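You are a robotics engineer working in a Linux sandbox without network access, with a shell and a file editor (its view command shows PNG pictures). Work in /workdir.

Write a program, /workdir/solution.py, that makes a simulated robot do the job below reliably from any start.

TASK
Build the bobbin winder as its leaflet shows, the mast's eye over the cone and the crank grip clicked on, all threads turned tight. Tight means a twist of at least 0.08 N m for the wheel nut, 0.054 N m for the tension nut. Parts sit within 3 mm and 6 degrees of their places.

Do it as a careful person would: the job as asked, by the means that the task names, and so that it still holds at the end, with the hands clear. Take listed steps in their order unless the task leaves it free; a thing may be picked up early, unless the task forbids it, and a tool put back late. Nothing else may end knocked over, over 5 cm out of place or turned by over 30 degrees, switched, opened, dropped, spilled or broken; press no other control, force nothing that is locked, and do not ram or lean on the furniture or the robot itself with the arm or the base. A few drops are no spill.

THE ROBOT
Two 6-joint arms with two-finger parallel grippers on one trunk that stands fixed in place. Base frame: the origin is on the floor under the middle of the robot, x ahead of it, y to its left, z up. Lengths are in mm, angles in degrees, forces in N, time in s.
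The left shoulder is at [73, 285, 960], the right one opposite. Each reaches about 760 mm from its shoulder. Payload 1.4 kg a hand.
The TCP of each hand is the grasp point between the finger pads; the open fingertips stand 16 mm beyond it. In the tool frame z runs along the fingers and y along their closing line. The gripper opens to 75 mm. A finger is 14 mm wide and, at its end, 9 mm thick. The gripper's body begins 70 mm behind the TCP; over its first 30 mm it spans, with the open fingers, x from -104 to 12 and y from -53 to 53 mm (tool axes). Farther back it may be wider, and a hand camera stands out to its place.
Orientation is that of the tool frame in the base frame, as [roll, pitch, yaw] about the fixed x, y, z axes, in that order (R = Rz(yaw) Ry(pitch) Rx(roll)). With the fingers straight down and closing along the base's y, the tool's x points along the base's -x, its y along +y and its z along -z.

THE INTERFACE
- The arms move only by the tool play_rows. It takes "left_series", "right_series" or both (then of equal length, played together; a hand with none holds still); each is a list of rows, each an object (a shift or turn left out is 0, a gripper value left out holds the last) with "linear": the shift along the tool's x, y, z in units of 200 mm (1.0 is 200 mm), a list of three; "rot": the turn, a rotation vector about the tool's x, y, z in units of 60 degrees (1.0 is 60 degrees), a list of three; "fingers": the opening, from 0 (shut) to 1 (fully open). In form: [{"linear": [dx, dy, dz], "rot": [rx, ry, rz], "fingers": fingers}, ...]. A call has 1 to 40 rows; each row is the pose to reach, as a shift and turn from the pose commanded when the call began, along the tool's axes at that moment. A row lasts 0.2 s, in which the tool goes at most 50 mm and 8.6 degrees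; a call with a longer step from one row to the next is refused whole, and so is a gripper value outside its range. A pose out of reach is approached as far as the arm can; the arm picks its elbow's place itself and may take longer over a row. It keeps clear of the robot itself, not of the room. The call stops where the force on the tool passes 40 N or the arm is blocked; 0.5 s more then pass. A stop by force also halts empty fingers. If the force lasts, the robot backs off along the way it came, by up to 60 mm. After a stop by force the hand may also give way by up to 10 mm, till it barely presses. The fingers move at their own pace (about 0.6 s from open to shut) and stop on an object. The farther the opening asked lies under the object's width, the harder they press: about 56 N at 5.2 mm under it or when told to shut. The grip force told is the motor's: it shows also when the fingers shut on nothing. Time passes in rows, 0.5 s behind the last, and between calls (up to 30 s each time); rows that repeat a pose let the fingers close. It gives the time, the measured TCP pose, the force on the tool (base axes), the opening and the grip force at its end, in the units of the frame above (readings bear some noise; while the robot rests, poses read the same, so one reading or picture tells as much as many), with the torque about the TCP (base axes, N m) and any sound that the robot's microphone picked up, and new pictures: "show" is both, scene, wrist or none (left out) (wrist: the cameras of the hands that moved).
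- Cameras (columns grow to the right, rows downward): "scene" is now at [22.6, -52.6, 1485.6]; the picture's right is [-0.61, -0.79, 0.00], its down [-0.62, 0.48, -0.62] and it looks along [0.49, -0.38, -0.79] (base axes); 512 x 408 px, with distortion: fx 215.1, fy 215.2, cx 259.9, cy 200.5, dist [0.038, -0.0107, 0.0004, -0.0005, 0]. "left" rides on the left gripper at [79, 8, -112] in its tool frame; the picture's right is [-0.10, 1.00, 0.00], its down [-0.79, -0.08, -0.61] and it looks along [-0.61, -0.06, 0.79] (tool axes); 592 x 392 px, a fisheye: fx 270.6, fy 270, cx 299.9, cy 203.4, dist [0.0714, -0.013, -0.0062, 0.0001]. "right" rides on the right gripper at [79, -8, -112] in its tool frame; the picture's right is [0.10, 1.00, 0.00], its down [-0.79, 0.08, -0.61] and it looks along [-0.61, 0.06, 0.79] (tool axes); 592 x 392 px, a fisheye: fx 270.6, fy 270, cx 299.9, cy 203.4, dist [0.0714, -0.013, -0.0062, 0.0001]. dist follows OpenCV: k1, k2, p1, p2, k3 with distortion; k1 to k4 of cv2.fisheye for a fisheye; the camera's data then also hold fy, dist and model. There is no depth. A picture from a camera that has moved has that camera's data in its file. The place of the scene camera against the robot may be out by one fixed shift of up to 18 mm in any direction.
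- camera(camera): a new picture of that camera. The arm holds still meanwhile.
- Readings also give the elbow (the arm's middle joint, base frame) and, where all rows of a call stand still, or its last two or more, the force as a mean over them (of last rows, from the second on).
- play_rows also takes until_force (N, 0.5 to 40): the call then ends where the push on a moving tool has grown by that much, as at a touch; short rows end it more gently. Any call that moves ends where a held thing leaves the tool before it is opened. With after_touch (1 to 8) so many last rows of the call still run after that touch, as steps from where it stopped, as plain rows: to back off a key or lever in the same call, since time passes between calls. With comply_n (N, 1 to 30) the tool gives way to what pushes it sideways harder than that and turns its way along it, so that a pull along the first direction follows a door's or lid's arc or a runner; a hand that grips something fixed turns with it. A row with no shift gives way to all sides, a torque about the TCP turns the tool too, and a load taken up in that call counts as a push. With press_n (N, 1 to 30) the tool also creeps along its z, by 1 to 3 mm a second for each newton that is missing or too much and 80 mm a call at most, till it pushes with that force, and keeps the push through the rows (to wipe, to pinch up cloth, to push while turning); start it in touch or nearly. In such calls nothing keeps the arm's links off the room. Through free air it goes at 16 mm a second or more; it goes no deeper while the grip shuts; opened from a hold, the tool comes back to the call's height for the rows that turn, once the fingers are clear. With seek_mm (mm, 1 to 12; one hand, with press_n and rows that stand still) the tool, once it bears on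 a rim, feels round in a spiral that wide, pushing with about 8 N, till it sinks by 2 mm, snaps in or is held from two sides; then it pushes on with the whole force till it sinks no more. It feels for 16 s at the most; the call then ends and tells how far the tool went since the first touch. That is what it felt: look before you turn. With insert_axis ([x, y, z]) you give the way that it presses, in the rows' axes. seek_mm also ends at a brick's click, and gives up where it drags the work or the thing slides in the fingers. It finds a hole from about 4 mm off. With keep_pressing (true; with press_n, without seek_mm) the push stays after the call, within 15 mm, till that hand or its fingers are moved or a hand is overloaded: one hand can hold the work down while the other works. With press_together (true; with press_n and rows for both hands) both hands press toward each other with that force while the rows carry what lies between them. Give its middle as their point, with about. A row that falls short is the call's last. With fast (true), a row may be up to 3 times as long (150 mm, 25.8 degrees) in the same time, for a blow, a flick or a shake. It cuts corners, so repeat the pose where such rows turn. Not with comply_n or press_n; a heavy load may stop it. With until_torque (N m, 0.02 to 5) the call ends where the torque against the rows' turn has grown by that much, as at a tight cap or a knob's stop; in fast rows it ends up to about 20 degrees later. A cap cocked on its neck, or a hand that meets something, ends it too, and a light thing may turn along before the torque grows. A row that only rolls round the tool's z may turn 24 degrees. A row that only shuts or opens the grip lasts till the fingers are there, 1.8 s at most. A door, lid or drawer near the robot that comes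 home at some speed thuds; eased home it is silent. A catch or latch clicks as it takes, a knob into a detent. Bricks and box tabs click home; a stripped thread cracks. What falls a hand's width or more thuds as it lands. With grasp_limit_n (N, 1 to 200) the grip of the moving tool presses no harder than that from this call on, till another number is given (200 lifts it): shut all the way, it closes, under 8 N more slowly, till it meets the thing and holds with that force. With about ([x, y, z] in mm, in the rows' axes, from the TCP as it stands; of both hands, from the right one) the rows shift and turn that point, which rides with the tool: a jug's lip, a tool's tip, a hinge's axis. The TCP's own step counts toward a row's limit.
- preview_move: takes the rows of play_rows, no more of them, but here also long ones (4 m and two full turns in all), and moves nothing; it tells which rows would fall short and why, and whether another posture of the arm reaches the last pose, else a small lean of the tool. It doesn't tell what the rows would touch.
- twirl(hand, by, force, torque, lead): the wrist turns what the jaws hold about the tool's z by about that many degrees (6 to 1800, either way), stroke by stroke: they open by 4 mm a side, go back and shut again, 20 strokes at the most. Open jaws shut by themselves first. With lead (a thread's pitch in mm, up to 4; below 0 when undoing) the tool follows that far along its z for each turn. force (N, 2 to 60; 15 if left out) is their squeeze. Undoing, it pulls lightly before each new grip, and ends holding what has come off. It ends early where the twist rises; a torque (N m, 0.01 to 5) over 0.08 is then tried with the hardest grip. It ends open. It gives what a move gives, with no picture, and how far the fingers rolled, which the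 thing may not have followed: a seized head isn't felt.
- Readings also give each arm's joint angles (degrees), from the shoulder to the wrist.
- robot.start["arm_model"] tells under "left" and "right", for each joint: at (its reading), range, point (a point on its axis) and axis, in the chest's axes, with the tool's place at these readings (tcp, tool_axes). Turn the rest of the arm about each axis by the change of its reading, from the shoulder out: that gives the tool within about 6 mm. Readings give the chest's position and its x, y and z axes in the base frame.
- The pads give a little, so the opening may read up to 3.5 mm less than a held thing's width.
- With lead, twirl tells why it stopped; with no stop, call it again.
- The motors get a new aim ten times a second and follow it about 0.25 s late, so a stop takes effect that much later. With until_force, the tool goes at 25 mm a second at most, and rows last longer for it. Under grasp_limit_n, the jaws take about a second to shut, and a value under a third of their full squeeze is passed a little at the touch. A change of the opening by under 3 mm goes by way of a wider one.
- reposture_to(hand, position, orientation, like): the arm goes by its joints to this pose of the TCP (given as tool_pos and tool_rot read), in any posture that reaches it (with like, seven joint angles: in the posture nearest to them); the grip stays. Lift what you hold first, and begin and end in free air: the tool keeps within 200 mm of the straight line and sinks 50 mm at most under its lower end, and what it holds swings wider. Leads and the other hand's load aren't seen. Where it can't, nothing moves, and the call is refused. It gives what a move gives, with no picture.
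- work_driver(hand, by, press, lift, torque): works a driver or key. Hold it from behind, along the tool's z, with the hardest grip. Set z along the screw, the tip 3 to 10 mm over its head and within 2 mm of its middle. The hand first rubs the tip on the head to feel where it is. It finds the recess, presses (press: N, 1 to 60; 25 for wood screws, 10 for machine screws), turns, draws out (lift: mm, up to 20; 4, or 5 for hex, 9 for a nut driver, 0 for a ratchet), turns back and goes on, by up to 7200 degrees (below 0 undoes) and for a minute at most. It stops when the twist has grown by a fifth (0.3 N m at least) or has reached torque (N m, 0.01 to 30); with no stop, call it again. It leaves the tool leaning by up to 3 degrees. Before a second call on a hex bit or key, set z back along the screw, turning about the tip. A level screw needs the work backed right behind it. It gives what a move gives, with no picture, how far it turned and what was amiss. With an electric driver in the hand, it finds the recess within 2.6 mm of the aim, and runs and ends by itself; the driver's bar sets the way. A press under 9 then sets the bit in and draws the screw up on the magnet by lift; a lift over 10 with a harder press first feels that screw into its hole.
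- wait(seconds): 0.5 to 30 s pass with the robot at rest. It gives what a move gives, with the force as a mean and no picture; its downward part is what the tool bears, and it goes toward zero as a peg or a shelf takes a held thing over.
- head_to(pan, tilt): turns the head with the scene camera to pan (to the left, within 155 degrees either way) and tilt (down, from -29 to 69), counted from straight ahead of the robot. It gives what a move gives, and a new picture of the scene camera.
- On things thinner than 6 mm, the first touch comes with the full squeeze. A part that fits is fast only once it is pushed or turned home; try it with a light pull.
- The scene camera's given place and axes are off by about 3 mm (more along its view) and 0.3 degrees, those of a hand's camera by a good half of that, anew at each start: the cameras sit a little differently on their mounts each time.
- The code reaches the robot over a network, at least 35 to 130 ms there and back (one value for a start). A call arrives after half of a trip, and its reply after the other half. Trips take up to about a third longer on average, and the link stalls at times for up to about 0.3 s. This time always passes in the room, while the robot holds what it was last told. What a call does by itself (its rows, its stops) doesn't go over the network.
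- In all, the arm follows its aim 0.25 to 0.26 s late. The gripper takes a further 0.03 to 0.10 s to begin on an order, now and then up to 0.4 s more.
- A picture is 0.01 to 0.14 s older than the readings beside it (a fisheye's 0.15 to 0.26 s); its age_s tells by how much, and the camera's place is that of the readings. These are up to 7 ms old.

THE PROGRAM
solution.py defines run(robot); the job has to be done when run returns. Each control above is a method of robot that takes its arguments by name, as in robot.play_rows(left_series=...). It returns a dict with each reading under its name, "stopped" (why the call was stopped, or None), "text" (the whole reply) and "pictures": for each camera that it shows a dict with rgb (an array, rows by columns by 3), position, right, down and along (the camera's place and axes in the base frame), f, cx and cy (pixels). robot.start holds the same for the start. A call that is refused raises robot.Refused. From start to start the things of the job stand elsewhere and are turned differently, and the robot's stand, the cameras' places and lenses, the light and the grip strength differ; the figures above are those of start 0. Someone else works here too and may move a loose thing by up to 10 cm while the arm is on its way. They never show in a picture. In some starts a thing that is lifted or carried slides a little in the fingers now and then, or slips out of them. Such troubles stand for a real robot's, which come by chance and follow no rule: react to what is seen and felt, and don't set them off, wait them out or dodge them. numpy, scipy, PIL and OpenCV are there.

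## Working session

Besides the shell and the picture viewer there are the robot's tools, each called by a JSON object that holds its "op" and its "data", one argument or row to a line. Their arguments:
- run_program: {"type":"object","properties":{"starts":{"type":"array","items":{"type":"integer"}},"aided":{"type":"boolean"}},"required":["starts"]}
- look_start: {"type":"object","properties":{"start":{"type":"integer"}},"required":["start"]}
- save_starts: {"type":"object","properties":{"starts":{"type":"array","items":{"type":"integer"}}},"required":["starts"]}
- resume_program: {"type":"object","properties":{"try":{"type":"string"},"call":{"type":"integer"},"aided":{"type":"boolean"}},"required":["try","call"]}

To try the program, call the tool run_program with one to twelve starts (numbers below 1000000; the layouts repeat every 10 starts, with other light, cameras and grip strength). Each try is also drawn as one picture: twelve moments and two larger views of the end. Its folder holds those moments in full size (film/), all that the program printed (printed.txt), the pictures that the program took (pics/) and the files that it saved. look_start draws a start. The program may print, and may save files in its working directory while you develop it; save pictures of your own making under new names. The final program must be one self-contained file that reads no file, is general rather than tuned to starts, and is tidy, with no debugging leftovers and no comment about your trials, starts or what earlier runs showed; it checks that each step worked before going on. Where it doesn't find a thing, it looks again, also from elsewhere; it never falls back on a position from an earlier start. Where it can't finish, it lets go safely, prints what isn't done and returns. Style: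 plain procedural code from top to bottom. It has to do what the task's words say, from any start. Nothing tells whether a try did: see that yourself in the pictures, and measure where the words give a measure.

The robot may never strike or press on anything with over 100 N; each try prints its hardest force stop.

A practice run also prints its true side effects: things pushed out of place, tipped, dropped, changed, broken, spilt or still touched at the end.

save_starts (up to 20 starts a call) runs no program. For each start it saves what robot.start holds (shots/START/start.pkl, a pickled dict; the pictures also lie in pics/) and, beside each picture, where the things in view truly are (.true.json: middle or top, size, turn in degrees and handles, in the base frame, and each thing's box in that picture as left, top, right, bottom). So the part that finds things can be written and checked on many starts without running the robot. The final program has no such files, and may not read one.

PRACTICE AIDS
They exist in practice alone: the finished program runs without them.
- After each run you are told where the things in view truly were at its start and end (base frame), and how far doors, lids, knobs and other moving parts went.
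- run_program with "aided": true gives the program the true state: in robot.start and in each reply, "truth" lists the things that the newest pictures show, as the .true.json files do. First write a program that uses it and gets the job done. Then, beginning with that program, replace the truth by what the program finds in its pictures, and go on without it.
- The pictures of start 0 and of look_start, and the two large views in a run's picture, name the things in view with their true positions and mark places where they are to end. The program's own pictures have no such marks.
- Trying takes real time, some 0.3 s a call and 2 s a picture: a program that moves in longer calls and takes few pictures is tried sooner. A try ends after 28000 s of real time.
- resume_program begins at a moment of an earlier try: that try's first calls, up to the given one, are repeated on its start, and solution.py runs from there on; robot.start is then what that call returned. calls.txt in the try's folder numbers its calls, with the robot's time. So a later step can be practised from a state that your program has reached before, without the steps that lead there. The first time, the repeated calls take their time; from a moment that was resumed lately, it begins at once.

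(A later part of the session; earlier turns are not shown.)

```bash
cd /workdir && cat src/c_arm.py
```

```text
# ------------------------------------------------------------------ the arms

# Joints, in degrees: azimuth, shoulder, elbow, wrist pitch, wrist yaw and roll.
JOINT_LOW = np.array([-120, -80, 28, -84, -83, -113.0])
JOINT_HIGH = np.array([120, 110, 160, 84, 83, 113.0])
UPPER_ARM, FOREARM, FOREARM_CRANK, WRIST = 264.0, 252.24, 13.76, 74.0
FLANGE_TO_TCP = shift(-44, 0, -166.3) @ turn("y", 180)
SAG = np.array([0, 0.25, -0.14, 0.3, 1.1, 0])       # degrees per 100 mm of the hand's lever

# An arm's faults: offsets of its six joints, the turn and shift of its camera, the lean of its foot.
USUAL_FAULT = np.array([0, -1.7, 1.5, -1.4, 0, 0, 0, 0, 0, 0, 0, 0, 0, 0])
FAULT_SPREAD = np.array([0.9, 1.2, 0.9, 1.5, 1.8, 2.2, 0.25, 0.25, 0.25, 1.6, 1.6, 2.2, 0.8, 1.0])
AS_READ = np.zeros(14)


def other(hand):
    return HANDS[hand == "left"]


def shoulder(hand):
    return np.array([60.0, 300.0 if hand == "left" else -300.0, 960.0])


def root(hand, fault):
    fault = job.arms[hand].fault if fault is None else fault
    return shift(*shoulder(hand)) @ turn("x", fault[..., 12]) @ turn("y", fault[..., 13])


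def links(hand, q, fault=None):
    """The frames of the six joints and, last, of the tool."""
    q = np.moveaxis(np.asarray(q, float), -1, 0)
    frames = [root(hand, fault) @ turn("z", q[0])]
    for offset, axis, angle in (((20, 0, 0), "y", q[1]), ((0, 0, UPPER_ARM), "y", q[2] - 90),
                                ((245, 0, 60), "y", q[3] - 90), ((0, 0, -WRIST), "x", q[4]), ((0, 0, 0), "z", q[5])):
        frames.append(frames[-1] @ shift(*offset) @ turn(axis, angle))
    return frames + [frames[-1] @ FLANGE_TO_TCP]


def tool_at(hand, q, fault=None):
    return links(hand, q, fault)[-1]


def joints_for(hand, T, fault=None):
    """The angles of the links that put the tool at T, or stretch toward it."""
    flange = inv(root(hand, fault)) @ T @ inv(FLANGE_TO_TCP)
    centre = flange[..., :3, 3]
    azimuth = heading(centre)
    M = turn("z", -azimuth) @ flange
    pitch = np.arctan2(M[..., 0, 2], M[..., 2, 2])
    out = np.hypot(centre[..., 0], centre[..., 1]) + WRIST * np.sin(pitch) - 20
    high = centre[..., 2] + WRIST * np.cos(pitch)
    bend = np.arccos(np.clip((out ** 2 + high ** 2 - UPPER_ARM ** 2 - FOREARM ** 2) / (2 * UPPER_ARM * FOREARM), -1, 1))
    upper = np.degrees(np.arctan2(out, high) - np.arctan2(FOREARM * np.sin(bend), UPPER_ARM + FOREARM * np.cos(bend)))
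    elbow = np.degrees(bend) + FOREARM_CRANK
    return np.stack([azimuth, upper, elbow, np.degrees(pitch) - upper - elbow + 180,
                     -np.degrees(np.arcsin(np.clip(M[..., 1, 2], -1, 1))), heading(M[..., 1, 1::-1])], -1)


def jacobian(hand, q, point):
    """How far a point of the tool moves for one degree of each joint (6 x 3)."""
    frames = links(hand, q)
    place = (frames[-1] @ np.r_[point, 1])[..., :3]
    return np.radians(np.stack([np.cross(F[..., :3, axis], place - F[..., :3, 3])
                                for F, axis in zip(frames, (2, 1, 1, 1, 0, 2))], -2))


def levers(hand, q):
    """The lever of the hand's weight about each joint, in units of 100 mm."""
    return -np.degrees(jacobian(hand, q, (-44, 0, -130))[..., 2]) / 100


def bend(hand, q, play=0.0, fault=None):
    """How far the links truly lie from the joint readings."""
    fault = job.arms[hand].fault if fault is None else fault
    return fault[..., :6] + SAG * levers(hand, q) + np.r_[play, 0, 0, 0, 0, 0]


def tool(hand):
    """Where the tool truly is."""
    arm = job.arms[hand]
    return tool_at(hand, arm.q + bend(hand, arm.q, arm.play))


def room_in_joints(hand, q):
    """Degrees from these true joints to the nearest limit; negative where the pose is out of reach."""
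    q = q - job.arms[hand].fault[:6]
    return np.minimum(q - JOINT_LOW, JOINT_HIGH - q).min(-1)


def pointing(yaw, tilt):
    """The tool's orientation with the fingers down, tilted forward toward the direction yaw."""
    return turn("z", yaw) @ turn("y", 180 - np.asarray(tilt))


# ------------------------------------------------------------------ keeping clear

# Balls that fill the hand: x, y, z and radius in the tool frame; a finger's y counts from its pad.
FINGER_BALLS = np.array([(x, r, z, r) for z, r, xs in (
    (11.5, 4.5, (2.5, -2.5)), (3, 4.5, (2.5, -5, -12)), (-7, 4.5, (2.5, -6, -14, -20)), (-18, 5, (2, -8, -18, -26)),
    (-32, 8, (0, -12, -24, -34)), (-48, 12, (-3, -20, -38)), (-64, 13, (-4, -25, -45, -62))) for x in xs])
HAND_BALLS = np.array([(x, y, -86, 18) for x in (-89, -61, -33, -4) for y in (-38, -13, 13, 38)]
                      + [(-44, 0, -122, 48), (-44, 0, -166, 45), (25, 0, -130, 12), (55, 0, -126, 14), (87, 0, -120, 26)])


def part_balls(shape):
    balls = []
    for s in shape:
        z = np.linspace(s.z[0], s.z[-1], int((s.z[-1] - s.z[0]) / 8) + 2)
        r = np.interp(z, s.z, s.r) + s.half.max()
        for height, radius in zip(z, r):
            angles = np.radians(np.arange(0, 360, 30 if radius > 15 else 90 if radius > 6 else 360))
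            ball = min(radius, 6)
            rim = (radius - ball) * np.column_stack([np.cos(angles), np.sin(angles), 0 * angles]) + height * UP
            balls.append(np.column_stack([apply(s.T, rim), np.full(len(rim), ball)]))
    return np.vstack(balls)


def hand_balls(width, load=None):
    """The balls of a hand at this opening, with a load (shape, pose in the hand) if given."""
    finger = FINGER_BALLS + [0, width / 2, 0, 0]
    balls = [finger, finger * [1, -1, 1, 1], HAND_BALLS]
    return np.vstack(balls + ([part_balls(placed(*load))] if load else []))


def arm_balls(hand, q, in_hand):
    """Middles (pose, ball, 3) and radii of the balls that fill an arm at these true joints."""
    frames = links(hand, q)
    elbow, wrist = frames[2][..., None, :3, 3], frames[3][..., None, :3, 3]
    forearm = elbow + np.linspace(0, 1, 6)[:, None] * (wrist - elbow)
    motor = apply(frames[3], [(50, 0, -WRIST)])
    return (np.concatenate([apply(frames[-1], in_hand[:, :3]), forearm, motor], -2),
            np.r_[in_hand[:, 3], np.full(6, 55), 48])


def load_of(hand):
    part = job.arms[hand].holds
    return (part.shape, part.in_hand) if part else None


def slabs_of(solids):
    """Rounded slabs (inverse pose, half sides, corner radius, half height, padding) that fill these padded solids."""
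    return [(inv(s.T @ shift(0, 0, (s.z[i] + s.z[i + 1]) / 2)), s.half, max(s.r[i:i + 2]), (s.z[i + 1] - s.z[i]) / 2, pad)
            for s, pad in solids for i in range(len(s.z) - 1) if s.z[i + 1] - s.z[i] > 0.5]


def obstacles(hand=None, skip=(), room=True):
    """The slabs of the room, the things that aren't held or skipped and, given a hand, the other arm."""
    solids = list(job.room) if room else []
    for thing in job.things:
        if thing.T is not None and not any(thing is t for t in list(skip) + [arm.holds for arm in job.arms.values()]):
            solids += [(s, 0.0) for s in placed(thing.shape, thing.T)]
    slabs = slabs_of(solids)
    if hand:
        arm = job.arms[other(hand)]
        middles, radii = arm_balls(other(hand), joints_for(other(hand), tool(other(hand))),
                                   hand_balls(arm.width, None if any(arm.holds is t for t in skip) else load_of(other(hand))))
        slabs += [(shift(*-m), np.zeros(2), 0, 0, r + (12 if r > 15 else 3)) for m, r in zip(middles, radii)]
    return slabs


def clearance(middles, radii, slabs, enough=40.0):
    """For each pose and each slab, the least gap between the pose's balls and that slab, up to enough."""
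    flat, count = middles.reshape(-1, 3), len(radii)
    gaps, radii = np.full((len(slabs), len(flat) // count), enough), np.resize(radii, len(flat))
    low, high = (flat - radii[:, None]).min(0) - enough, (flat + radii[:, None]).max(0) + enough
    for least, (back, half, corner, tall, pad) in zip(gaps, slabs):
        centre = -back[:3, 3] @ back[:3, :3]
        extent = abs(back[:3, :3].T) @ np.r_[half + corner, tall] + pad
        if np.any(centre - extent > high) or np.any(centre + extent < low):
            continue
        near = np.flatnonzero(abs(flat[:, 2] - centre[2]) < extent[2] + radii + enough)
        local = abs(apply(back, flat[near]))
        side = local[:, :2] - half
        out = np.hypot(*np.maximum(side, 0).T) + np.minimum(np.maximum(*side.T), 0) - corner
        over = local[:, 2] - tall
        gap = np.hypot(np.maximum(out, 0), np.maximum(over, 0)) + np.minimum(np.maximum(out, over), 0)
        np.minimum.at(least, near // count, gap - pad - radii[near])
    return gaps.T.reshape(middles.shape[:-2] + (len(slabs),))


def gaps_at(hand, tools, width, slabs, load=None):
    """The arm's gaps to the slabs at each of these tool poses; -99 where it can't reach."""
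    q = joints_for(hand, tools)
    reached = room_in_joints(hand, q) > 0
    gaps = np.full(reached.shape + (len(slabs),), -99.0)
    if reached.any():
        gaps[reached] = clearance(*arm_balls(hand, q[reached], hand_balls(width, load)), slabs)
    return gaps


def find_path(hand, goal, width):
    """True joints from here to goal, through as few free points as it takes, or None."""
    start, slabs = joints_for(hand, tool(hand)), obstacles(hand)
    balls = hand_balls(max(width, job.arms[hand].width), load_of(hand))
    ends, radii = arm_balls(hand, np.array([start, goal]), balls)
    end_gaps = clearance(ends, radii, slabs)

    def free(a, b):
        middles, _ = arm_balls(hand, np.linspace(a, b, int(abs(b - a).max() / 1.5) + 2), balls)
        away = norm(middles[:, None, 0] - ends[:, 0], axis=-1)[..., None]
        return np.all(clearance(middles, radii, slabs) > np.minimum((end_gaps + 0.12 * away).min(1) - 2, 22))

    if free(start, goal):
        return [start, goal]
    rng = np.random.default_rng(0)
    for count in (1, 2):
        share = np.sort(rng.uniform(0, 1, (150, count, 1)), 1)
        scatter = rng.uniform(0.3, 1.6, (150, 1, 1)) * rng.normal([0, -12, 3, 0, 0, 0], [7, 10, 12, 14, 7, 12], (150, count, 6))
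        ways = np.clip(start + share * (goal - start) + scatter, JOINT_LOW + 5, JOINT_HIGH - 5)
        ways = ways[clearance(*arm_balls(hand, ways, balls), slabs).min((1, 2)) > 22]
        paths = sorted(([start, *way, goal] for way in ways), key=lambda p: norm(np.diff(p, axis=0), axis=1).sum())
        for path in paths[:50]:
            if all(free(a, b) for a, b in zip(path, path[1:])):
                return path
    return None


# ------------------------------------------------------------------ moving

FRICTION = np.array([0.12, 0.25, 0.22, 0.22, 0.27, 0.26])      # degrees by which a joint trails its aim
BACKLASH = 0.11
SWERVE = np.array([0.45, 0, 0, 0, -0.9, 0.8])


class Trouble(Exception):
    """A step did not go as planned."""


def note_readings(reply):
    for hand, arm in job.arms.items():
        T = pose(Rotation.from_euler("xyz", reply[hand + "_tool_rot"], degrees=True).as_matrix(), reply[hand + "_tool_pos"])
        q = joints_for(hand, T, AS_READ)
        if arm.q is not None:
            arm.play = np.clip(arm.play - (q - arm.q)[0], -BACKLASH, BACKLASH)
        arm.q, arm.width, arm.force = q, reply[hand + "_grip_width"], np.array(reply[hand + "_wrist_force"])
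        if arm.aim is None or reply.get("stopped"):
            arm.aim, arm.goal, arm.lead = T, tool(hand), np.zeros(6)
    return reply


def call(control, **arguments):
    return note_readings(getattr(job.robot, control)(**arguments))


def take_over(hand, reply):
    """Makes the pose that the arm has reached its commanded pose."""
    job.arms[hand].aim = None
    note_readings(reply)
    try:
        return call("reposture_to", hand=hand, position=reply[hand + "_tool_pos"], orientation=reply[hand + "_tool_rot"])
    except job.robot.Refused:
        return reply


def play(hand, aims, width=None, **options):
    """Plays one row for each set of joint aims; steps that are too long for a row are split."""
    arm, poses = job.arms[hand], []
    for T in tool_at(hand, np.array(aims), AS_READ):
        last = poses[-1] if poses else arm.aim
        step = step_of(inv(last) @ T)
        count = int(max(norm(step[:3]) / 8, norm(step[3:]) / 46)) + 1
        poses += [last @ motion(step * (i + 1) / count) for i in range(count)]
    for first in range(0, len(poses), 40):
        steps = step_of(inv(arm.aim) @ np.array(poses[first:first + 40]))
        rows = [{"linear": (s[3:] / 200).tolist(), "rot": (s[:3] / 60).tolist()} for s in steps]
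        if width is not None:
            for row in rows:
                row["fingers"] = float(np.clip(width / 75, 0, 1))
        arm.aim = poses[first:first + 40][-1]
        reply = call("play_rows", **{hand + "_series": rows}, **options)
        if "out of reach" in reply["text"] and not reply["stopped"]:
            reply = {**take_over(hand, reply), "stopped": "a pose was out of reach"}
        if reply["stopped"]:
            break
    return reply


def follow(hand, true, width=None):
    """Leads the links through these angles in free air, ahead of their friction, and learns from the miss."""
    arm = job.arms[hand]
    readings = true - bend(hand, true - bend(hand, true))
    way = np.clip((readings[-1] - np.vstack([[arm.q] * 3, readings])[-4]) / 0.12, -1, 1)
    slack = np.r_[BACKLASH * way[0], 0, 0, 0, 0, 0]
    lead = arm.droop + FRICTION * way + slack
    share = np.minimum(np.arange(1, len(readings) + 1) / min(len(readings), 3), 1)[:, None]
    aims = readings + arm.lead + share * (lead - arm.lead)
    reply = play(hand, [*aims, aims[-1]], width)
    if reply["stopped"]:
        raise Trouble(f"the {hand} arm was stopped: {reply['stopped']}")
    arm.goal, arm.lead = tool_at(hand, true[-1]), lead
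    if abs(readings[-1] - arm.q).max() > 3.5:
        take_over(hand, reply)
        raise Trouble(f"something holds the {hand} arm back")
    arm.droop = np.clip(arm.droop + 0.6 * (readings[-1] + slack - arm.q), -1.2, 1.2)


def line(hand, start, end, step):
    """Joints along the straight way between two tool poses, about step mm apart."""
    turning, moving = step_of(inv(start) @ end)[:3], end[:3, 3] - start[:3, 3]
    count = int(max(norm(moving) / step, norm(turning) / (0.25 * step + 1))) + 1
    share = np.arange(1, count + 1)[:, None] / count
    true = joints_for(hand, pose(place=share * moving) @ start @ motion(share * np.r_[turning, 0, 0, 0]))
    if not np.all(room_in_joints(hand, true) > -1.5):
        raise Trouble(f"the {hand} arm can't reach that far")
    return true


def slide(hand, T, step=12.0, width=None):
    follow(hand, line(hand, tool(hand), T, step), width)


def arrive(hand, T, within=1.0, tries=3, rise=6.0, width=None):
    """Comes down to T, each time the same way, so that the joints' friction repeats and is learnt."""
    for _ in range(tries):
        above = shift(0, 0, rise) @ T
        up, down = line(hand, tool(hand), above, 8), line(hand, above, T, rise / 2.5)
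        follow(hand, np.vstack([up[:-1], [up[-1] + SWERVE] * 2, down + SWERVE * np.linspace(0.6, 0, len(down))[:, None]]), width)
        if norm(tool(hand)[:3, 3] - T[:3, 3]) < within:
            return


def press(hand, T, step=2.5, width=None, **options):
    """Goes on from the last goal to T, whatever the tool meets; the soft arm presses about 0.55 N per mm."""
    arm = job.arms[hand]
    true = line(hand, arm.goal, T, step)
    aims = true - bend(hand, true - bend(hand, true)) + arm.lead
    arm.goal = T
    return play(hand, [*aims, aims[-1]], width, **options)


def relax(hand):
    """Stops pressing."""
    arm = job.arms[hand]
    arm.lead = arm.droop
    press(hand, tool(hand), 8)


def travel(hand, T, width=None):
    """Takes the tool to T on a free way."""
    goal = joints_for(hand, T)
    path = find_path(hand, goal, width or 0) if room_in_joints(hand, goal) > -1.5 else None
    if path is None:
        raise Trouble(f"no free way for the {hand} arm")
    rows = []
    for a, b in zip(path, path[1:]):
        tools = tool_at(hand, np.linspace(a, b, 9))
        steps = step_of(inv(tools[:-1]) @ tools[1:])
        count = int(max(norm(steps[:, :3], axis=1).sum() / 5.5, norm(steps[:, 3:], axis=1).sum() / 26)) + 2
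        share = np.arange(1, count + 1) / count
        rows.append(a + (share - 0.09 * np.sin(2 * np.pi * share))[:, None] * (b - a))
    follow(hand, np.vstack(rows), width)


def grip(hand, width, force=200.0):
    """Sets the opening; the arm holds still."""
    rows = [{"fingers": float(np.clip(width / 75, 0, 1))}] * 2
    return call("play_rows", **{hand + "_series": rows}, grasp_limit_n=float(force))


def parking(hand):
    return shift(*shoulder(hand) + [170, 0, 50]) @ pointing(0, 12)


def is_parked(hand):
    return norm(tool(hand)[:3, 3] - parking(hand)[:3, 3]) < 25


def park(hand):
    if not is_parked(hand):
        travel(hand, parking(hand))
```

```bash
cd /workdir && cat src/d_see.py
```

```text
# ------------------------------------------------------------------ pictures

# Ridges of the +y finger that show in its hand's camera, from the pad outward.
FINGER_BACK = np.array([(5.9, 2.7, 14.7), (7.75, 6.4, -14.3), (8.4, 14.5, -35.3)])
FINGER_FRONT = np.array([(-6.4, 0, 14.7), (-17.1, 0, 2.7), (-34.6, 0, -24.3)])


def camera_pose(picture):
    left, _, right = np.linalg.svd(np.column_stack([picture["right"], picture["down"], picture["along"]]))
    return pose(left @ right, picture["position"])


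def project(view, points):
    """Pixels of points that are given in the camera's frame."""
    lens, k = view.lens, view.lens["dist"]
    x, y, z = np.moveaxis(points, -1, 0)
    r = np.hypot(x, y) + 1e-9
    if lens["model"] == "fisheye":
        angle = np.minimum(np.arctan2(r, z), 1.5)
        scale = angle * np.polyval([*k[::-1], 1], angle ** 2) / r
        x, y = x * scale, y * scale
    else:
        x, y = x / np.maximum(z, r / 1.8), y / np.maximum(z, r / 1.8)
        q = x * x + y * y
        scale = np.polyval([k[4], k[1], k[0], 1], q)
        x, y = x * scale + 2 * k[2] * x * y + k[3] * (q + 2 * x * x), y * scale + k[2] * (q + 2 * y * y) + 2 * k[3] * x * y
    return np.stack([x * lens["f"] + lens["cx"], y * lens["fy"] + lens["cy"]], -1)


def pixels(view, points):
    return project(view, apply(inv(view.T), points))


def rays(view, uv):
    """Directions in the base frame of these pixels."""
    lens = view.lens
    matrix = np.array([[lens["f"], 0, lens["cx"]], [0, lens["fy"], lens["cy"]], [0, 0, 1]])
    undistort = cv2.fisheye.undistortPoints if lens["model"] == "fisheye" else cv2.undistortPoints
    xy = undistort(np.array(uv, float).reshape(-1, 1, 2), matrix, np.array(lens["dist"], float))[:, 0]
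    return unit(np.column_stack([xy, np.ones(len(xy))])) @ view.T[:3, :3].T


def at_height(view, uv, z):
    along = rays(view, uv)
    return view.T[:3, 3] + along * ((z - view.T[2, 3]) / np.minimum(along[:, 2:], -0.02))


def sample(image, uv, smooth=cv2.INTER_LINEAR):
    """The image's values at these pixels; zero outside it."""
    flat = np.reshape(uv, (-1, 2)).astype(np.float32)
    padded = np.resize(flat, (len(flat) // 1024 + 1, 1024, 2))
    values = cv2.remap(image, padded, None, smooth).reshape(-1, *image.shape[2:])
    return values[:len(flat)].reshape(np.shape(uv)[:-1] + image.shape[2:])


def shown(view, uv):
    return sample(view.open, uv, cv2.INTER_NEAREST) > 0


def mount(hand, fault=None):
    """The camera's pose in the tool frame."""
    arm = job.arms[hand]
    return arm.mount @ motion((arm.fault if fault is None else fault)[..., 6:12])


def eye_of(view, fault=None):
    return tool_at(view.hand, view.q + bend(view.hand, view.q, view.play, fault), fault) @ mount(view.hand, fault)


def view_of(picture, hand=None):
    """A picture with its camera's pose and a mask of the pixels that the hand leaves open."""
    lens = {key: picture[key] for key in ("f", "fy", "cx", "cy", "dist", "model")}
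    view = Record(rgb=picture["rgb"], lens=lens, hand=hand, T=camera_pose(picture), maps={})
    logs = cv2.GaussianBlur(np.log(view.rgb.astype(np.float32) + 20), (0, 0), 0.9)
    view.slopes = cv2.Sobel(logs, -1, 1, 0) / 8, cv2.Sobel(logs, -1, 0, 1) / 8
    view.open = np.zeros(view.rgb.shape[:2], np.uint8)
    view.open[3:-3, 3:-3] = 1
    if hand:
        arm = job.arms[hand]
        view.q, view.play, view.width = arm.q, arm.play, arm.width
        view.T = eye_of(view)
        rows, columns = np.indices(view.open.shape)
        view.open[np.hypot(columns - lens["cx"], rows - lens["cy"]) > 300] = 0
        hidden = np.zeros_like(view.open)
        hidden[272:, 125:475] = 1
        outline = np.vstack([[(6, 0, 15)], FINGER_BACK, [(8, 23, -48), (8, 26, -66), (-20, 20, -75), (-60, 0, -62)], FINGER_FRONT[::-1]])
        for side in (1, -1):
            finger = (outline + [0, arm.width / 2, 0]) * [1, side, 1]
            cv2.fillPoly(hidden, [project(view, apply(inv(mount(hand)), finger)).round().astype(np.int32)], 1)
        view.open[cv2.dilate(hidden, np.ones((5, 5), np.uint8)) > 0] = 0
    return view


def look(hand):
    return view_of(job.robot.camera(camera=hand)["pictures"][hand], hand)


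# ------------------------------------------------------------------ outlines

def circuit(s, gap):
    """Centres and outward directions of points round a solid."""
    a, b = s.half
    count = max(4, int(np.pi / 2 * s.r.max() / gap)) if s.r.max() > 1 else 1
    corners = np.array([(a, b), (-a, b), (-a, -b), (a, -b), (a, b)])
    centres, angles = [], []
    for k in range(4):
        straight = int(np.ceil(norm(corners[k + 1] - corners[k]) / gap))
        share = np.r_[np.zeros(count), (np.arange(straight) + 0.5) / max(straight, 1)]
        centres.append(corners[k] + share[:, None] * (corners[k + 1] - corners[k]))
        angles.append((k + np.r_[(np.arange(count) + 0.5) / count, np.ones(straight)]) * np.pi / 2)
    centres, angles = np.vstack(centres), np.concatenate(angles)
    return np.column_stack([centres, 0 * angles]), np.column_stack([np.cos(angles), np.sin(angles), 0 * angles])


def solid_edges(s, eye, gap):
    """Rows of place, tangent, outward direction and weight (1 for the outline, 0.5 for a ridge)."""
    eye = apply(inv(s.T), eye)
    centres, out = circuit(s, gap)
    r, z = np.r_[s.bore, s.r, s.bore, s.bore], np.r_[s.z[0], s.z, s.z[-1], s.z[0]]
    dr, dz = np.diff(r), np.diff(z)
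    length = np.hypot(dr, dz) + 1e-9
    nr, nz = dz / length, -dr / length
    facing = nr[:, None] * (np.sum((eye - centres) * out, 1) - r[:-1, None]) + nz[:, None] * (eye[2] - z[:-1, None])
    rows = []
    for i in range(1, len(r) - (1 if s.bore else 2)):
        below, above = facing[i - 1] > 0, facing[i] > 0
        if dr[i - 1] * dz[i] - dz[i - 1] * dr[i] > 0:
            sharp = nr[i - 1] * nr[i] + nz[i - 1] * nz[i] < 0.75
            rows.append(np.column_stack([centres + r[i] * out + z[i] * UP, np.cross(UP, out),
                                         unit((nr[i - 1] + nr[i]) * out + (nz[i - 1] + nz[i]) * UP),
                                         np.where(below != above, 1, 0.5)])[(below != above) | (below & sharp)])
    for i in np.flatnonzero(dz[:len(r) - 3] > 1.5):
        following = np.roll(facing[i], -1)
        for k in np.flatnonzero((facing[i] > 0) != (following > 0)):
            share, j = facing[i, k] / (facing[i, k] - following[k]), (k + 1) % len(out)
            side, centre = unit(out[k] + share * (out[j] - out[k])), centres[k if abs(out[k, :2]).min() > 1e-6 else j]
            count = int(length[i] / gap) + 1
            along = (np.arange(count)[:, None] + 0.5) / count
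            rest = np.r_[unit(dr[i] * side + dz[i] * UP), nr[i] * side + nz[i] * UP, 1]
            rows.append(np.column_stack([centre + (r[i] + along * dr[i]) * side + (z[i] + along * dz[i]) * UP, np.tile(rest, (count, 1))]))
    E = np.vstack(rows)
    return np.column_stack([apply(s.T, E[:, :3]), E[:, 3:6] @ s.T[:3, :3].T, E[:, 6:9] @ s.T[:3, :3].T, E[:, 9]])


def hides(s, points, eye, grow=0.0):
    """Which points the solid hides from the eye."""
    back = inv(s.T)
    points = apply(back, points)
    way = apply(back, eye) - points
    way[abs(way) < 1e-6] = 1e-6
    wide = s.half + s.r.max() + grow
    a, b = (np.r_[-wide, s.z[0] - grow] - points) / way, (np.r_[wide, s.z[-1] + grow] - points) / way
    enter, leave = np.maximum(np.minimum(a, b).max(1), 0), np.minimum(np.maximum(a, b).min(1), 1)
    hit = leave > enter
    if hit.any():
        share = enter[hit, None] + (leave - enter)[hit, None] * (np.arange(24) + 0.5) / 24
        inside = points[hit, None] + share[..., None] * way[hit, None]
        radius = norm(np.maximum(abs(inside[..., :2]) - s.half, 0), axis=-1)
        hit[hit] = ((radius < np.interp(inside[..., 2], s.z, s.r) + grow) & (radius >= s.bore - grow)).any(1)
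    return hit


def outline(view, shape, T, cover=()):
    """The edges of a shape at T that neither it nor the solids in cover hide, in the shape's frame."""
    eye = apply(inv(T), view.T[:3, 3])
    gap = np.clip(norm(eye) / 130, 1, 3)
    E = np.vstack([solid_edges(s, eye, gap * (2.5 if s.half.max() > 20 else 1)) for s in shape])
    for s in shape:
        E = E[~hides(s, E[:, :3] + 0.3 * E[:, 6:9] + 0.3 * unit(eye - E[:, :3]), eye)]
    for s in cover:
        E = E[~hides(s, apply(T, E[:, :3] + 2.5 * unit(eye - E[:, :3])), view.T[:3, 3], 0.8)]
    return E


def in_picture(view, E, T):
    """Pixels and outward normals of edge points."""
    seen = inv(view.T) @ T
    uv, ahead, outside = project(view, apply(seen, E[:, :3] + 0.1 * np.array([0 * E[:, :3], E[:, 3:6], E[:, 6:9]])))
    normal = unit(ahead - uv)[:, ::-1] * [1, -1]
    return uv, normal * np.where(np.sum(normal * (outside - uv), 1) < 0, -1, 1)[:, None]


def nearest_edges(image, uv, normal, reach):
    """Distance along each normal to the likeliest edge in the picture, and that edge's contrast."""
    offsets = np.arange(-reach - 1, reach + 1.01, 0.5)
    colours = sample(image, uv[:, None] + offsets[:, None] * normal[:, None], cv2.INTER_CUBIC)
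    slope = norm(colours[:, 2:] - colours[:, :-2], axis=2)
    contrast = (slope / (colours[:, 1:-1].mean(2) + 25))[:, 1:-1]
    contrast = contrast * ((slope[:, 1:-1] >= slope[:, :-2]) & (slope[:, 1:-1] > slope[:, 2:]))
    best = np.argmax(np.clip(contrast, 0, 0.15) ** 0.5 * np.exp(-0.5 * (offsets[2:-2] / (0.6 * reach)) ** 2), 1)
    i = np.arange(len(uv))
    a, b, c = slope[i, best], slope[i, best + 1], slope[i, best + 2]
    return offsets[best + 2] + 0.25 * np.clip((a - c) / np.minimum(a - 2 * b + c, -1e-6), -1, 1), contrast[i, best]


def fit_edges(view, edges_at, T, spread, reaches, expected=None):
    """Fits edges to the picture from the pose T on. spread is the doubt about the expected pose.

    Gives the pose, what the picture tells about it (info), the share of edges that were met
    (score) and their number.
    """
    image, expected, grown = view.rgb.astype(np.float32), T if expected is None else expected, 0.0
    prior = np.zeros((7, 7))
    prior[:6, :6], prior[6, 6] = inv(spread) if np.ndim(spread) == 2 else np.diag(1 / np.square(spread)), 1 / 0.3 ** 2
    for reach in reaches:
        E, uv, normal = edges_at(T)
        if len(E) < 8:
            return Record(T=expected, info=np.zeros((6, 6)), score=0.0, count=0, view=view)
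        offset, contrast = nearest_edges(image, uv, normal, reach)
        offset = offset - grown
        met = np.clip(contrast / 0.06, 0, 1) ** 2 / (1 + (offset / (0.3 * reach + 0.2)) ** 2) ** 2
        moved = project(view, apply(inv(view.T) @ T, E[:, :3] + 0.05 * np.eye(3)[:, None]))
        slopes = np.sum((moved - uv) * normal, -1).T / 0.05
        J = np.column_stack([np.radians(np.cross(E[:, :3], slopes)), slopes, np.ones(len(E))])
        weight = met * E[:, 9] / (0.45 * reach) ** 2
        info = J.T @ (J * weight[:, None])
        step = np.linalg.solve(info + prior, J.T @ (weight * offset) - prior @ np.r_[step_of(inv(expected) @ T), grown])
        T, grown = T @ motion(step[:6]), grown + step[6]
    info = info[:6, :6] - np.outer(info[6, :6], info[6, :6]) / (info[6, 6] + prior[6, 6])
    return Record(T=T, info=info, score=np.average(met, weights=E[:, 9]), count=len(E), view=view)


def visible_edges(view, shape, T, cover):
    E = outline(view, shape, T, cover)
    uv, normal = in_picture(view, E, T)
    keep = shown(view, uv)
    return E[keep], uv[keep], normal[keep]


def edge_strength(view, uv, normal):
    across = sample(view.slopes[0], uv) * normal[..., :1] + sample(view.slopes[1], uv) * normal[..., 1:]
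    return np.minimum(norm(across, axis=-1), 0.1)


def fit(view, shape, T, spread, search=0.0, cover=(), guesses=(np.eye(4),)):
    """Fits a shape that is expected at T. Each guess about it is first shifted by up to search mm on the level."""
    starts, distance = [(0, T)], norm(T[:3, 3] - view.T[:3, 3])
    if search:
        grid = np.arange(0, search + 0.1, distance / 200)
        grid = np.r_[-grid[:0:-1], grid]
        shifts = np.stack(np.meshgrid(grid, grid, [0]), -1).reshape(-1, 3)
        for start in T @ np.array(guesses):
            E, _, normal = visible_edges(view, shape, start, cover)
            some = slice(None, None, len(E) // 110 + 1)
            if len(E) > 8:
                places = pixels(view, apply(start, E[some, :3]) + shifts[:, None])
                scores = (edge_strength(view, places, normal[some]) * shown(view, places)) @ E[some, 9] / E[some, 9].sum()
                scores *= 1 - 0.2 * (norm(shifts, axis=1) / search) ** 2
                starts.append((scores.max(), shift(*shifts[np.argmax(scores)]) @ start))
    reaches = (7, 5, 4, 3, 3, 2, 2) if len(guesses) > 1 else (4, 3, 3, 2, 2)
    return max((fit_edges(view, lambda at: visible_edges(view, shape, at, cover), start, spread, reaches, T)
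                for _, start in sorted(starts, key=lambda s: -s[0])[:min(len(guesses), 4)]), key=lambda found: found.score)


def fit_fingers(view):
    rows = []
    for ridge, out in ((FINGER_BACK, (0, 1, 0)), (FINGER_FRONT, (-1, -1, 0))):
        for a, b in zip(ridge, ridge[1:]):
            points = a + np.linspace(0.08, 0.92, 12)[:, None] * (b - a) + [0, view.width / 2, 0]
            rows.append(np.column_stack([points, np.tile(np.r_[unit(b - a), out, 1], (12, 1))]))
    E = np.vstack(rows)
    E = np.vstack([E, E * [1, -1, 1, 1, -1, 1, 1, -1, 1, 1]])
    return fit_edges(view, lambda at: (E, *in_picture(view, E, at)), view.T @ inv(mount(view.hand)),
                     (0.3, 0.3, 0.3, 2, 2, 2), (8, 6, 4, 3, 2, 2))


# ------------------------------------------------------------------ calibration

def remember(found, site=None):
    """Keeps a fit for the calibration: of a thing that stands at this site, or of the hand's own fingers."""
    view = found.view
    doubt = np.array([0.15, 0.15, 0.15, 0.6, 0.6, 0.6] if site else [0.1, 0.1, 0.1, 0.5, 0.5, 0.5])
    weight = found.info - found.info @ np.linalg.solve(found.info + np.diag(doubt ** -2), found.info)
    job.sightings.append(Record(hand=view.hand, q=view.q, play=view.play, seen=inv(view.T) @ found.T,
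                                weight=weight, site=site, slopes=None))


def sighting_miss(s, fault):
    if s.site is None:
        return step_of(mount(s.hand, fault) @ s.seen)
    return step_of(inv(s.site.T) @ eye_of(s, fault) @ s.seen)


def calibrate():
    """Adjusts both arms' faults, and the sites, to all sightings."""
    sites, size = list({id(s.site): s.site for s in job.sightings if s.site}.values()), len(USUAL_FAULT)
    column = {id(site): 2 * size + 3 * i for i, site in enumerate(sites)}
    prior = np.r_[np.tile(FAULT_SPREAD, 2), np.full(3 * len(sites), 30.0)] ** -2
    for _ in range(3):
        info = np.diag(prior)
        pull = prior * np.concatenate([USUAL_FAULT - job.arms[hand].fault for hand in HANDS] + [np.zeros(3 * len(sites))])
        for s in job.sightings:
            fault = job.arms[s.hand].fault
            miss = sighting_miss(s, fault)
            if s.slopes is None:
                s.slopes = (sighting_miss(s, fault + 0.01 * np.eye(size)) - miss).T / 0.01
            J, used = s.slopes, size * HANDS.index(s.hand) + np.arange(size)
            if s.site:
                J, used = np.column_stack([J, -np.eye(6)[:, 2:5]]), np.r_[used, column[id(s.site)] + np.arange(3)]
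            weight = s.weight / (1 + miss @ s.weight @ miss / 20)
            info[np.ix_(used, used)] += J.T @ weight @ J
            pull[used] -= J.T @ weight @ miss
        step = np.linalg.solve(info, pull)
        for i, hand in enumerate(HANDS):
            job.arms[hand].fault = job.arms[hand].fault + step[size * i:size * (i + 1)]
        for site in sites:
            site.T = site.T @ motion(np.r_[0, 0, step[column[id(site)]:][:3], 0])
```

```bash
cd /workdir && cat src/e_room.py
```

```text
# ------------------------------------------------------------------ the room

LEAFLET_WIDTH, LEAFLET_LEAN = 416.0, 20.0
LEAFLET = [solid([(0.1, 0), (0.1, 312)], at=turn("y", LEAFLET_LEAN) @ shift(1.5, 0, 0), half=(1.5, LEAFLET_WIDTH / 2))]
TRUNK = [(box((-250, -400, 800), (165, 400, 855)), 8.0)] + [
    (solid([(55, -110), (55, 40)], at=shift(*shoulder(hand))), 8.0) for hand in HANDS]


def flat_map(view, frame, xs, ys):
    """The picture laid on a grid in the frame's xy plane, as log colours; NaN where it shows nothing."""
    x, y = np.meshgrid(xs, ys, indexing="ij")
    uv = pixels(view, apply(frame, np.stack([x, y, 0 * x], -1)))
    return np.where(shown(view, uv)[..., None], np.log(sample(view.rgb, uv).astype(np.float32) + 10), np.nan)


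def band(grey, rows, columns):
    """For each cell, the mean over a rectangle that is given relative to it."""
    mean = cv2.blur(grey, (columns[1] - columns[0], rows[1] - rows[0]))
    return np.roll(mean, (-(rows[0] + rows[1]) // 2, -(columns[0] + columns[1]) // 2), (0, 1))


def best_place(view, centre, yaws, reach, rate, z=0.0):
    """The level pose round centre that rate likes best; rate gets a grey map with cells of 4 mm."""
    grid, best = np.arange(-reach - 300, reach + 300, 4.0), (-np.inf, None)
    for yaw in yaws:
        frame = shift(centre[0], centre[1], TABLE) @ turn("z", yaw)
        grey = flat_map(view, frame @ shift(0, 0, z), grid, grid).mean(2)
        scores = rate(np.nan_to_num(grey, nan=np.nanmedian(grey)).astype(np.float32))[75:-75, 75:-75]
        i, j = np.unravel_index(np.argmax(scores), scores.shape)
        if scores[i, j] > best[0]:
            best = scores[i, j], frame @ shift(grid[i + 75], grid[j + 75], 0)
    return best


def rate_base(grey):
    """A dark, even plate of 260 x 100 mm with something lighter on all sides."""
    inside = np.maximum.reduce([band(grey, (a, a + 15), (-10, 10)) for a in (-30, -15, 0, 15)])
    sides = [band(grey, (a, a + 28), c) for a in (-28, 0) for c in ((-19, -15), (15, 19))]
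    sides += [band(grey, r, (-10, 10)) for r in ((-39, -35), (35, 39))]
    steps = np.minimum(np.array(sides) - inside, 0.5)
    return steps.mean(0) + steps.min(0)


def rate_leaflet(grey):
    """The light foot of the leaflet, with the darker table before it."""
    steps = [band(grey, (0, 3), (c, c + 26)) - band(grey, (-3, 0), (c, c + 26)) for c in range(-52, 52, 26)]
    return np.minimum(steps, 0.7).mean(0)


def centre_leaflet(view, leaflet):
    """Shifts the leaflet along its foot to where its two sides show."""
    ys, half = np.arange(-340, 340, 2.0), int(LEAFLET_WIDTH / 4)
    grey = flat_map(view, leaflet @ turn("y", LEAFLET_LEAN - 90), np.arange(10, 150, 4.0), ys).mean(2)
    rise = np.clip(np.nan_to_num(grey[:, 4:] - grey[:, :-4]), -0.5, 0.5).sum(0)
    return leaflet @ shift(0, ys[half + 2:][np.argmax(rise[:-2 * half] - rise[2 * half:])], 0)


def find_tape(view):
    """The bench's frame: on the rightmost yellow tape, with x along it and away from the robot."""
    ys, found = np.arange(-700, 500, 3.0), []
    for yaw in np.arange(-85, 85, 1.0):
        r, g, b = np.moveaxis(flat_map(view, turn("z", yaw) @ shift(0, 0, TABLE), np.arange(200, 900, 8.0), ys), 2, 0)
        yellow = np.nan_to_num(g - b - abs(r - g))
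        ridge = np.clip(yellow - np.maximum(np.roll(yellow, 5, 1), np.roll(yellow, -5, 1)), -0.02, 0.25).mean(0)
        found += [(score, yaw, y) for score, y in zip(np.convolve(ridge, [0.25, 0.5, 0.25], "same"), ys) if score > 0.02]
    score, yaw, y = max(found, default=(0, 0, 0))
    score, yaw, y = max([f for f in found if f[0] > 0.6 * score and f[2] < y - 300] or [(score, yaw, y)])
    return score, turn("z", yaw) @ shift(0, y, TABLE)


def find_bench(view):
    """The poses of the bench (level with the leaflet's foot), the leaflet and the base, or None."""
    tape_score, bench = find_tape(view)
    yaw = heading(bench[:3, 0])
    leaflet_score, leaflet = max((best_place(view, apply(bench, (x, -250, 0)), yaw + np.arange(-7, 8), 100, rate_leaflet)
                                  for x in (550, 700, 850)), key=lambda found: found[0])
    leaflet = centre_leaflet(view, leaflet)
    bench = bench @ shift((inv(bench) @ leaflet)[0, 3], 0, 0)
    _, base = best_place(view, apply(bench, (-170, -220, 0)), range(0, 180, 5), 140, rate_base, 15)
    base_score, base = best_place(view, base[:3, 3], heading(base[:3, 0]) + np.arange(-4, 5), 16, rate_base, 15)
    return (bench, leaflet, base) if tape_score > 0.04 and leaflet_score > 0.3 and base_score > 0.25 else None


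def find_wall(views, bench):
    """How far right of the tape the table meets the side wall."""
    ys, steps = np.arange(-760, -440, 2.0), 0
    for view in views:
        grey = flat_map(view, bench, np.arange(-380, 120, 5.0), ys).mean(2)
        steps = steps + np.clip(np.nan_to_num(np.roll(grey, 3, 1) - np.roll(grey, -3, 1)), -0.3, 0.3).sum(0)
    return -ys[4:-4][np.argmax(np.convolve(steps, np.ones(5), "same")[4:-4])]


def set_room(bench, leaflet, wall, doubt):
    """Notes the fixed obstacles, each with a padding for the doubt about its place."""
    job.bench, job.leaflet, job.wall = bench, leaflet, wall
    other_leaflet = [solid([(0.1, 0), (0.1, 312)], at=turn("y", LEAFLET_LEAN) @ shift(1.5, 380, 0), half=(1.5, 300))]
    job.room = [(box((-400, -1200, 700), (1500, 1200, TABLE)), 0.0), *TRUNK,
                (placed([box((-1500, -wall - 200, -100), (900, -wall, 900))], bench)[0], doubt),
                (placed(LEAFLET, leaflet)[0], doubt), (placed(other_leaflet, bench)[0], 22.0)]


def sight_gaps(eyes, target, slabs):
    """How narrowly the line from each eye to the target passes the obstacles."""
    share = np.linspace(0.1, 0.88, 20)[:, None]
    return clearance(eyes[..., None, :] + share * (target - eyes[..., None, :]), np.zeros(20), slabs, 15.0).min(-1)


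def viewpoints(hand, target, distances, skip=()):
    """Free tool poses from which the hand's camera shows the target above the fingers."""
    distance, tilt, yaw = (a.ravel() for a in np.meshgrid(distances, range(-30, 50, 10), range(-60, 61, 15)))
    middle = apply(job.arms[hand].mount, unit(np.array([0, -0.38, 1])) * distance[:, None])
    tools = shift(*target) @ pointing(heading(target - shoulder(hand)) + yaw, tilt) @ pose(place=-middle)
    tools = tools[gaps_at(hand, tools, 75, obstacles(hand), load_of(hand)).min(-1) > 25]
    return tools[sight_gaps((tools @ mount(hand))[:, :3, 3], target, slabs_of(TRUNK)) > 0] if len(tools) else tools


def rate_views(hand, target, distance, before=(), skip=()):
    """Viewpoints and their costs: best from this distance, steeply, and not as in the pictures before."""
    tools = viewpoints(hand, target, distance * np.array([1, 1.2, 1.5, 1.9]))
    if not len(tools):
        return tools, np.zeros(0)
    eyes = (tools @ mount(hand))[:, :3, 3]
    away = unit(eyes - target)
    cost = norm(eyes - target, axis=1) / distance + 1.2 * (1 - away[:, 2]) + (joints_for(hand, tools)[:, 5] / 130) ** 2
    cost += np.maximum(10 - sight_gaps(eyes, target, obstacles(skip=skip, room=False)), 0) / 8
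    for view in before:
        cost += np.maximum(0.7 - norm(away - unit(view.T[:3, 3] - target), axis=1), 0) * 2
    return tools, cost


def look_at(target, distance, hands=HANDS, before=(), skip=()):
    """A picture of the target from the hand that sees it best."""
    options = [(c + 0.15 * is_parked(hand), hand, T) for hand in hands for T, c in zip(*rate_views(hand, target, distance, before, skip))]
    if not options:
        raise Trouble("no hand can look at that place")
    _, hand, T = min(options, key=lambda option: option[0])
    park(other(hand))
    travel(hand, T, None if job.arms[hand].holds else 75)
    return look(hand)


def scan_bench():
    """Pictures that cover the bench between the leaflet, the wall and the other kit."""
    targets = [apply(job.bench, (x, y, 10)) for y, xs in zip(np.linspace(30, 110 - job.wall, 3), [(-130, -320), (-320, -130), (-70, -300)])
               for x in xs]
    return [look_at(target, 270) for target in targets]


def others(thing, near, reach=260):
    """The solids of the other things round a place."""
    return [s for t in job.things if t is not thing and t.T is not None and norm(where(t)[:2, 3] - near[:2]) < reach
            for s in placed(t.shape, where(t))]


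def sight_base(view, search=0.0):
    """Fits the base in a picture, widening the search as needed, and keeps a good fit for the calibration."""
    base, cover = job.base, others(job.base, job.base.T[:3, 3])
    found = fit(view, base.shape, base.T, (0.6, 0.6, 0.6, 3, 3, 2), 0, cover)
    if search > 0 or found.score < 0.55:
        wide = [turn("z", a) @ shift(0, 0, z) for a in (-6, -3, 0, 3, 6) for z in (-12, 0, 12)]
        again = fit(view, base.shape, base.T, (3, 3, 4, 30, 30, 12), search or 8, cover, wide if search else wide[7:8])
        found = again if again.score > found.score + 0.02 else found
    found.good = found.score > 0.5 and found.count > 70
    if found.good:
        remember(found, base)
    return found


def where(thing):
    for hand, arm in job.arms.items():
        if arm.holds is thing:
            return tool(hand) @ thing.in_hand
    return thing.T


def calibrate_arm(hand):
    """Looks at the base from several sides; gives the pictures."""
    spots, views, been = viewpoints(hand, job.base.T[:3, 3], (230, 300, 380, 470)), [], []
    if not len(spots):
        return views
    distance = norm(spots[:, :3, 3] - job.base.T[:3, 3], axis=1)
    joints = joints_for(hand, spots)
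    been.append(np.argmin(abs(distance - 220) + 3 * abs(joints[:, 5]) + abs(lean(spots) - 170)))
    for _ in range(5):
        been.append(np.argmax(norm(joints[:, None] - joints[been], axis=2).min(1) - 0.15 * distance))
    for spot in spots[been[:1] + sorted(been[1:], key=lambda i: joints[i, 5])]:
        travel(hand, spot, 75)
        view = look(hand)
        fingers = fit_fingers(view)
        if fingers.score > 0.45:
            remember(fingers)
        known = sum(s.hand == hand and s.site is job.base for s in job.sightings)
        if not any(s.site for s in job.sightings):
            job.base.T = max((job.base.T @ turn("z", a) for a in (0, 180)),
                             key=lambda T: fit(view, job.base.shape, T, (3, 3, 4, 30, 30, 10), 45).score)
        sight_base(view, 45 if known < 2 else 20)
        calibrate()
        views.append(view)
    return views


def new_thing(kind, T=None, shape=None):
    thing = Record(kind=kind, shape=shape or SHAPES[kind], T=T, in_hand=None)
    job.things.append(thing)
    return thing


def wake(robot):
    """Takes over the robot's start readings and draws both arms back."""
    vars(job).clear()
    vars(job).update(robot=robot, things=[], sightings=[], room=TRUNK, arms={
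        hand: Record(q=None, aim=None, play=0.0, droop=np.zeros(6), fault=USUAL_FAULT, holds=None) for hand in HANDS})
    note_readings(robot.start)
    for hand, arm in job.arms.items():
        arm.mount = inv(arm.aim) @ camera_pose(robot.start["pictures"][hand])
    for hand in HANDS:
        take_over(hand, robot.start)
    for hand in HANDS:
        slide(hand, parking(hand), 25)


def survey_room():
    """Finds the bench and the base with the head camera, then calibrates both arms on the base."""
    first = job.robot.start["head pan, tilt"][0]
    for pan, tilt in ((first, 55), (first - 20, 50), (first + 20, 50), (0, 45)):
        scene = view_of(call("head_to", pan=pan, tilt=tilt)["pictures"]["scene"])
        found = find_bench(scene)
        if found:
            break
    else:
        raise Trouble("the bench and the winder's base were not found")
    bench, leaflet, base = found
    wall = find_wall([scene], bench)
    set_room(bench, leaflet, wall, 25.0)
    job.base, views = new_thing("base", base), []
    job.room.append((placed([box((-430, -wall, 0), (0, 150, 80))], bench)[0], 0.0))
    for hand in sorted(HANDS, key=lambda h: norm(shoulder(h) - base[:3, 3])):
        views += calibrate_arm(hand)
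        park(hand)
    views += scan_bench()
    offset = shift(*(job.base.T - base)[:3, 3])
    set_room(offset @ bench, offset @ leaflet, wall, 8.0)
    return views
```

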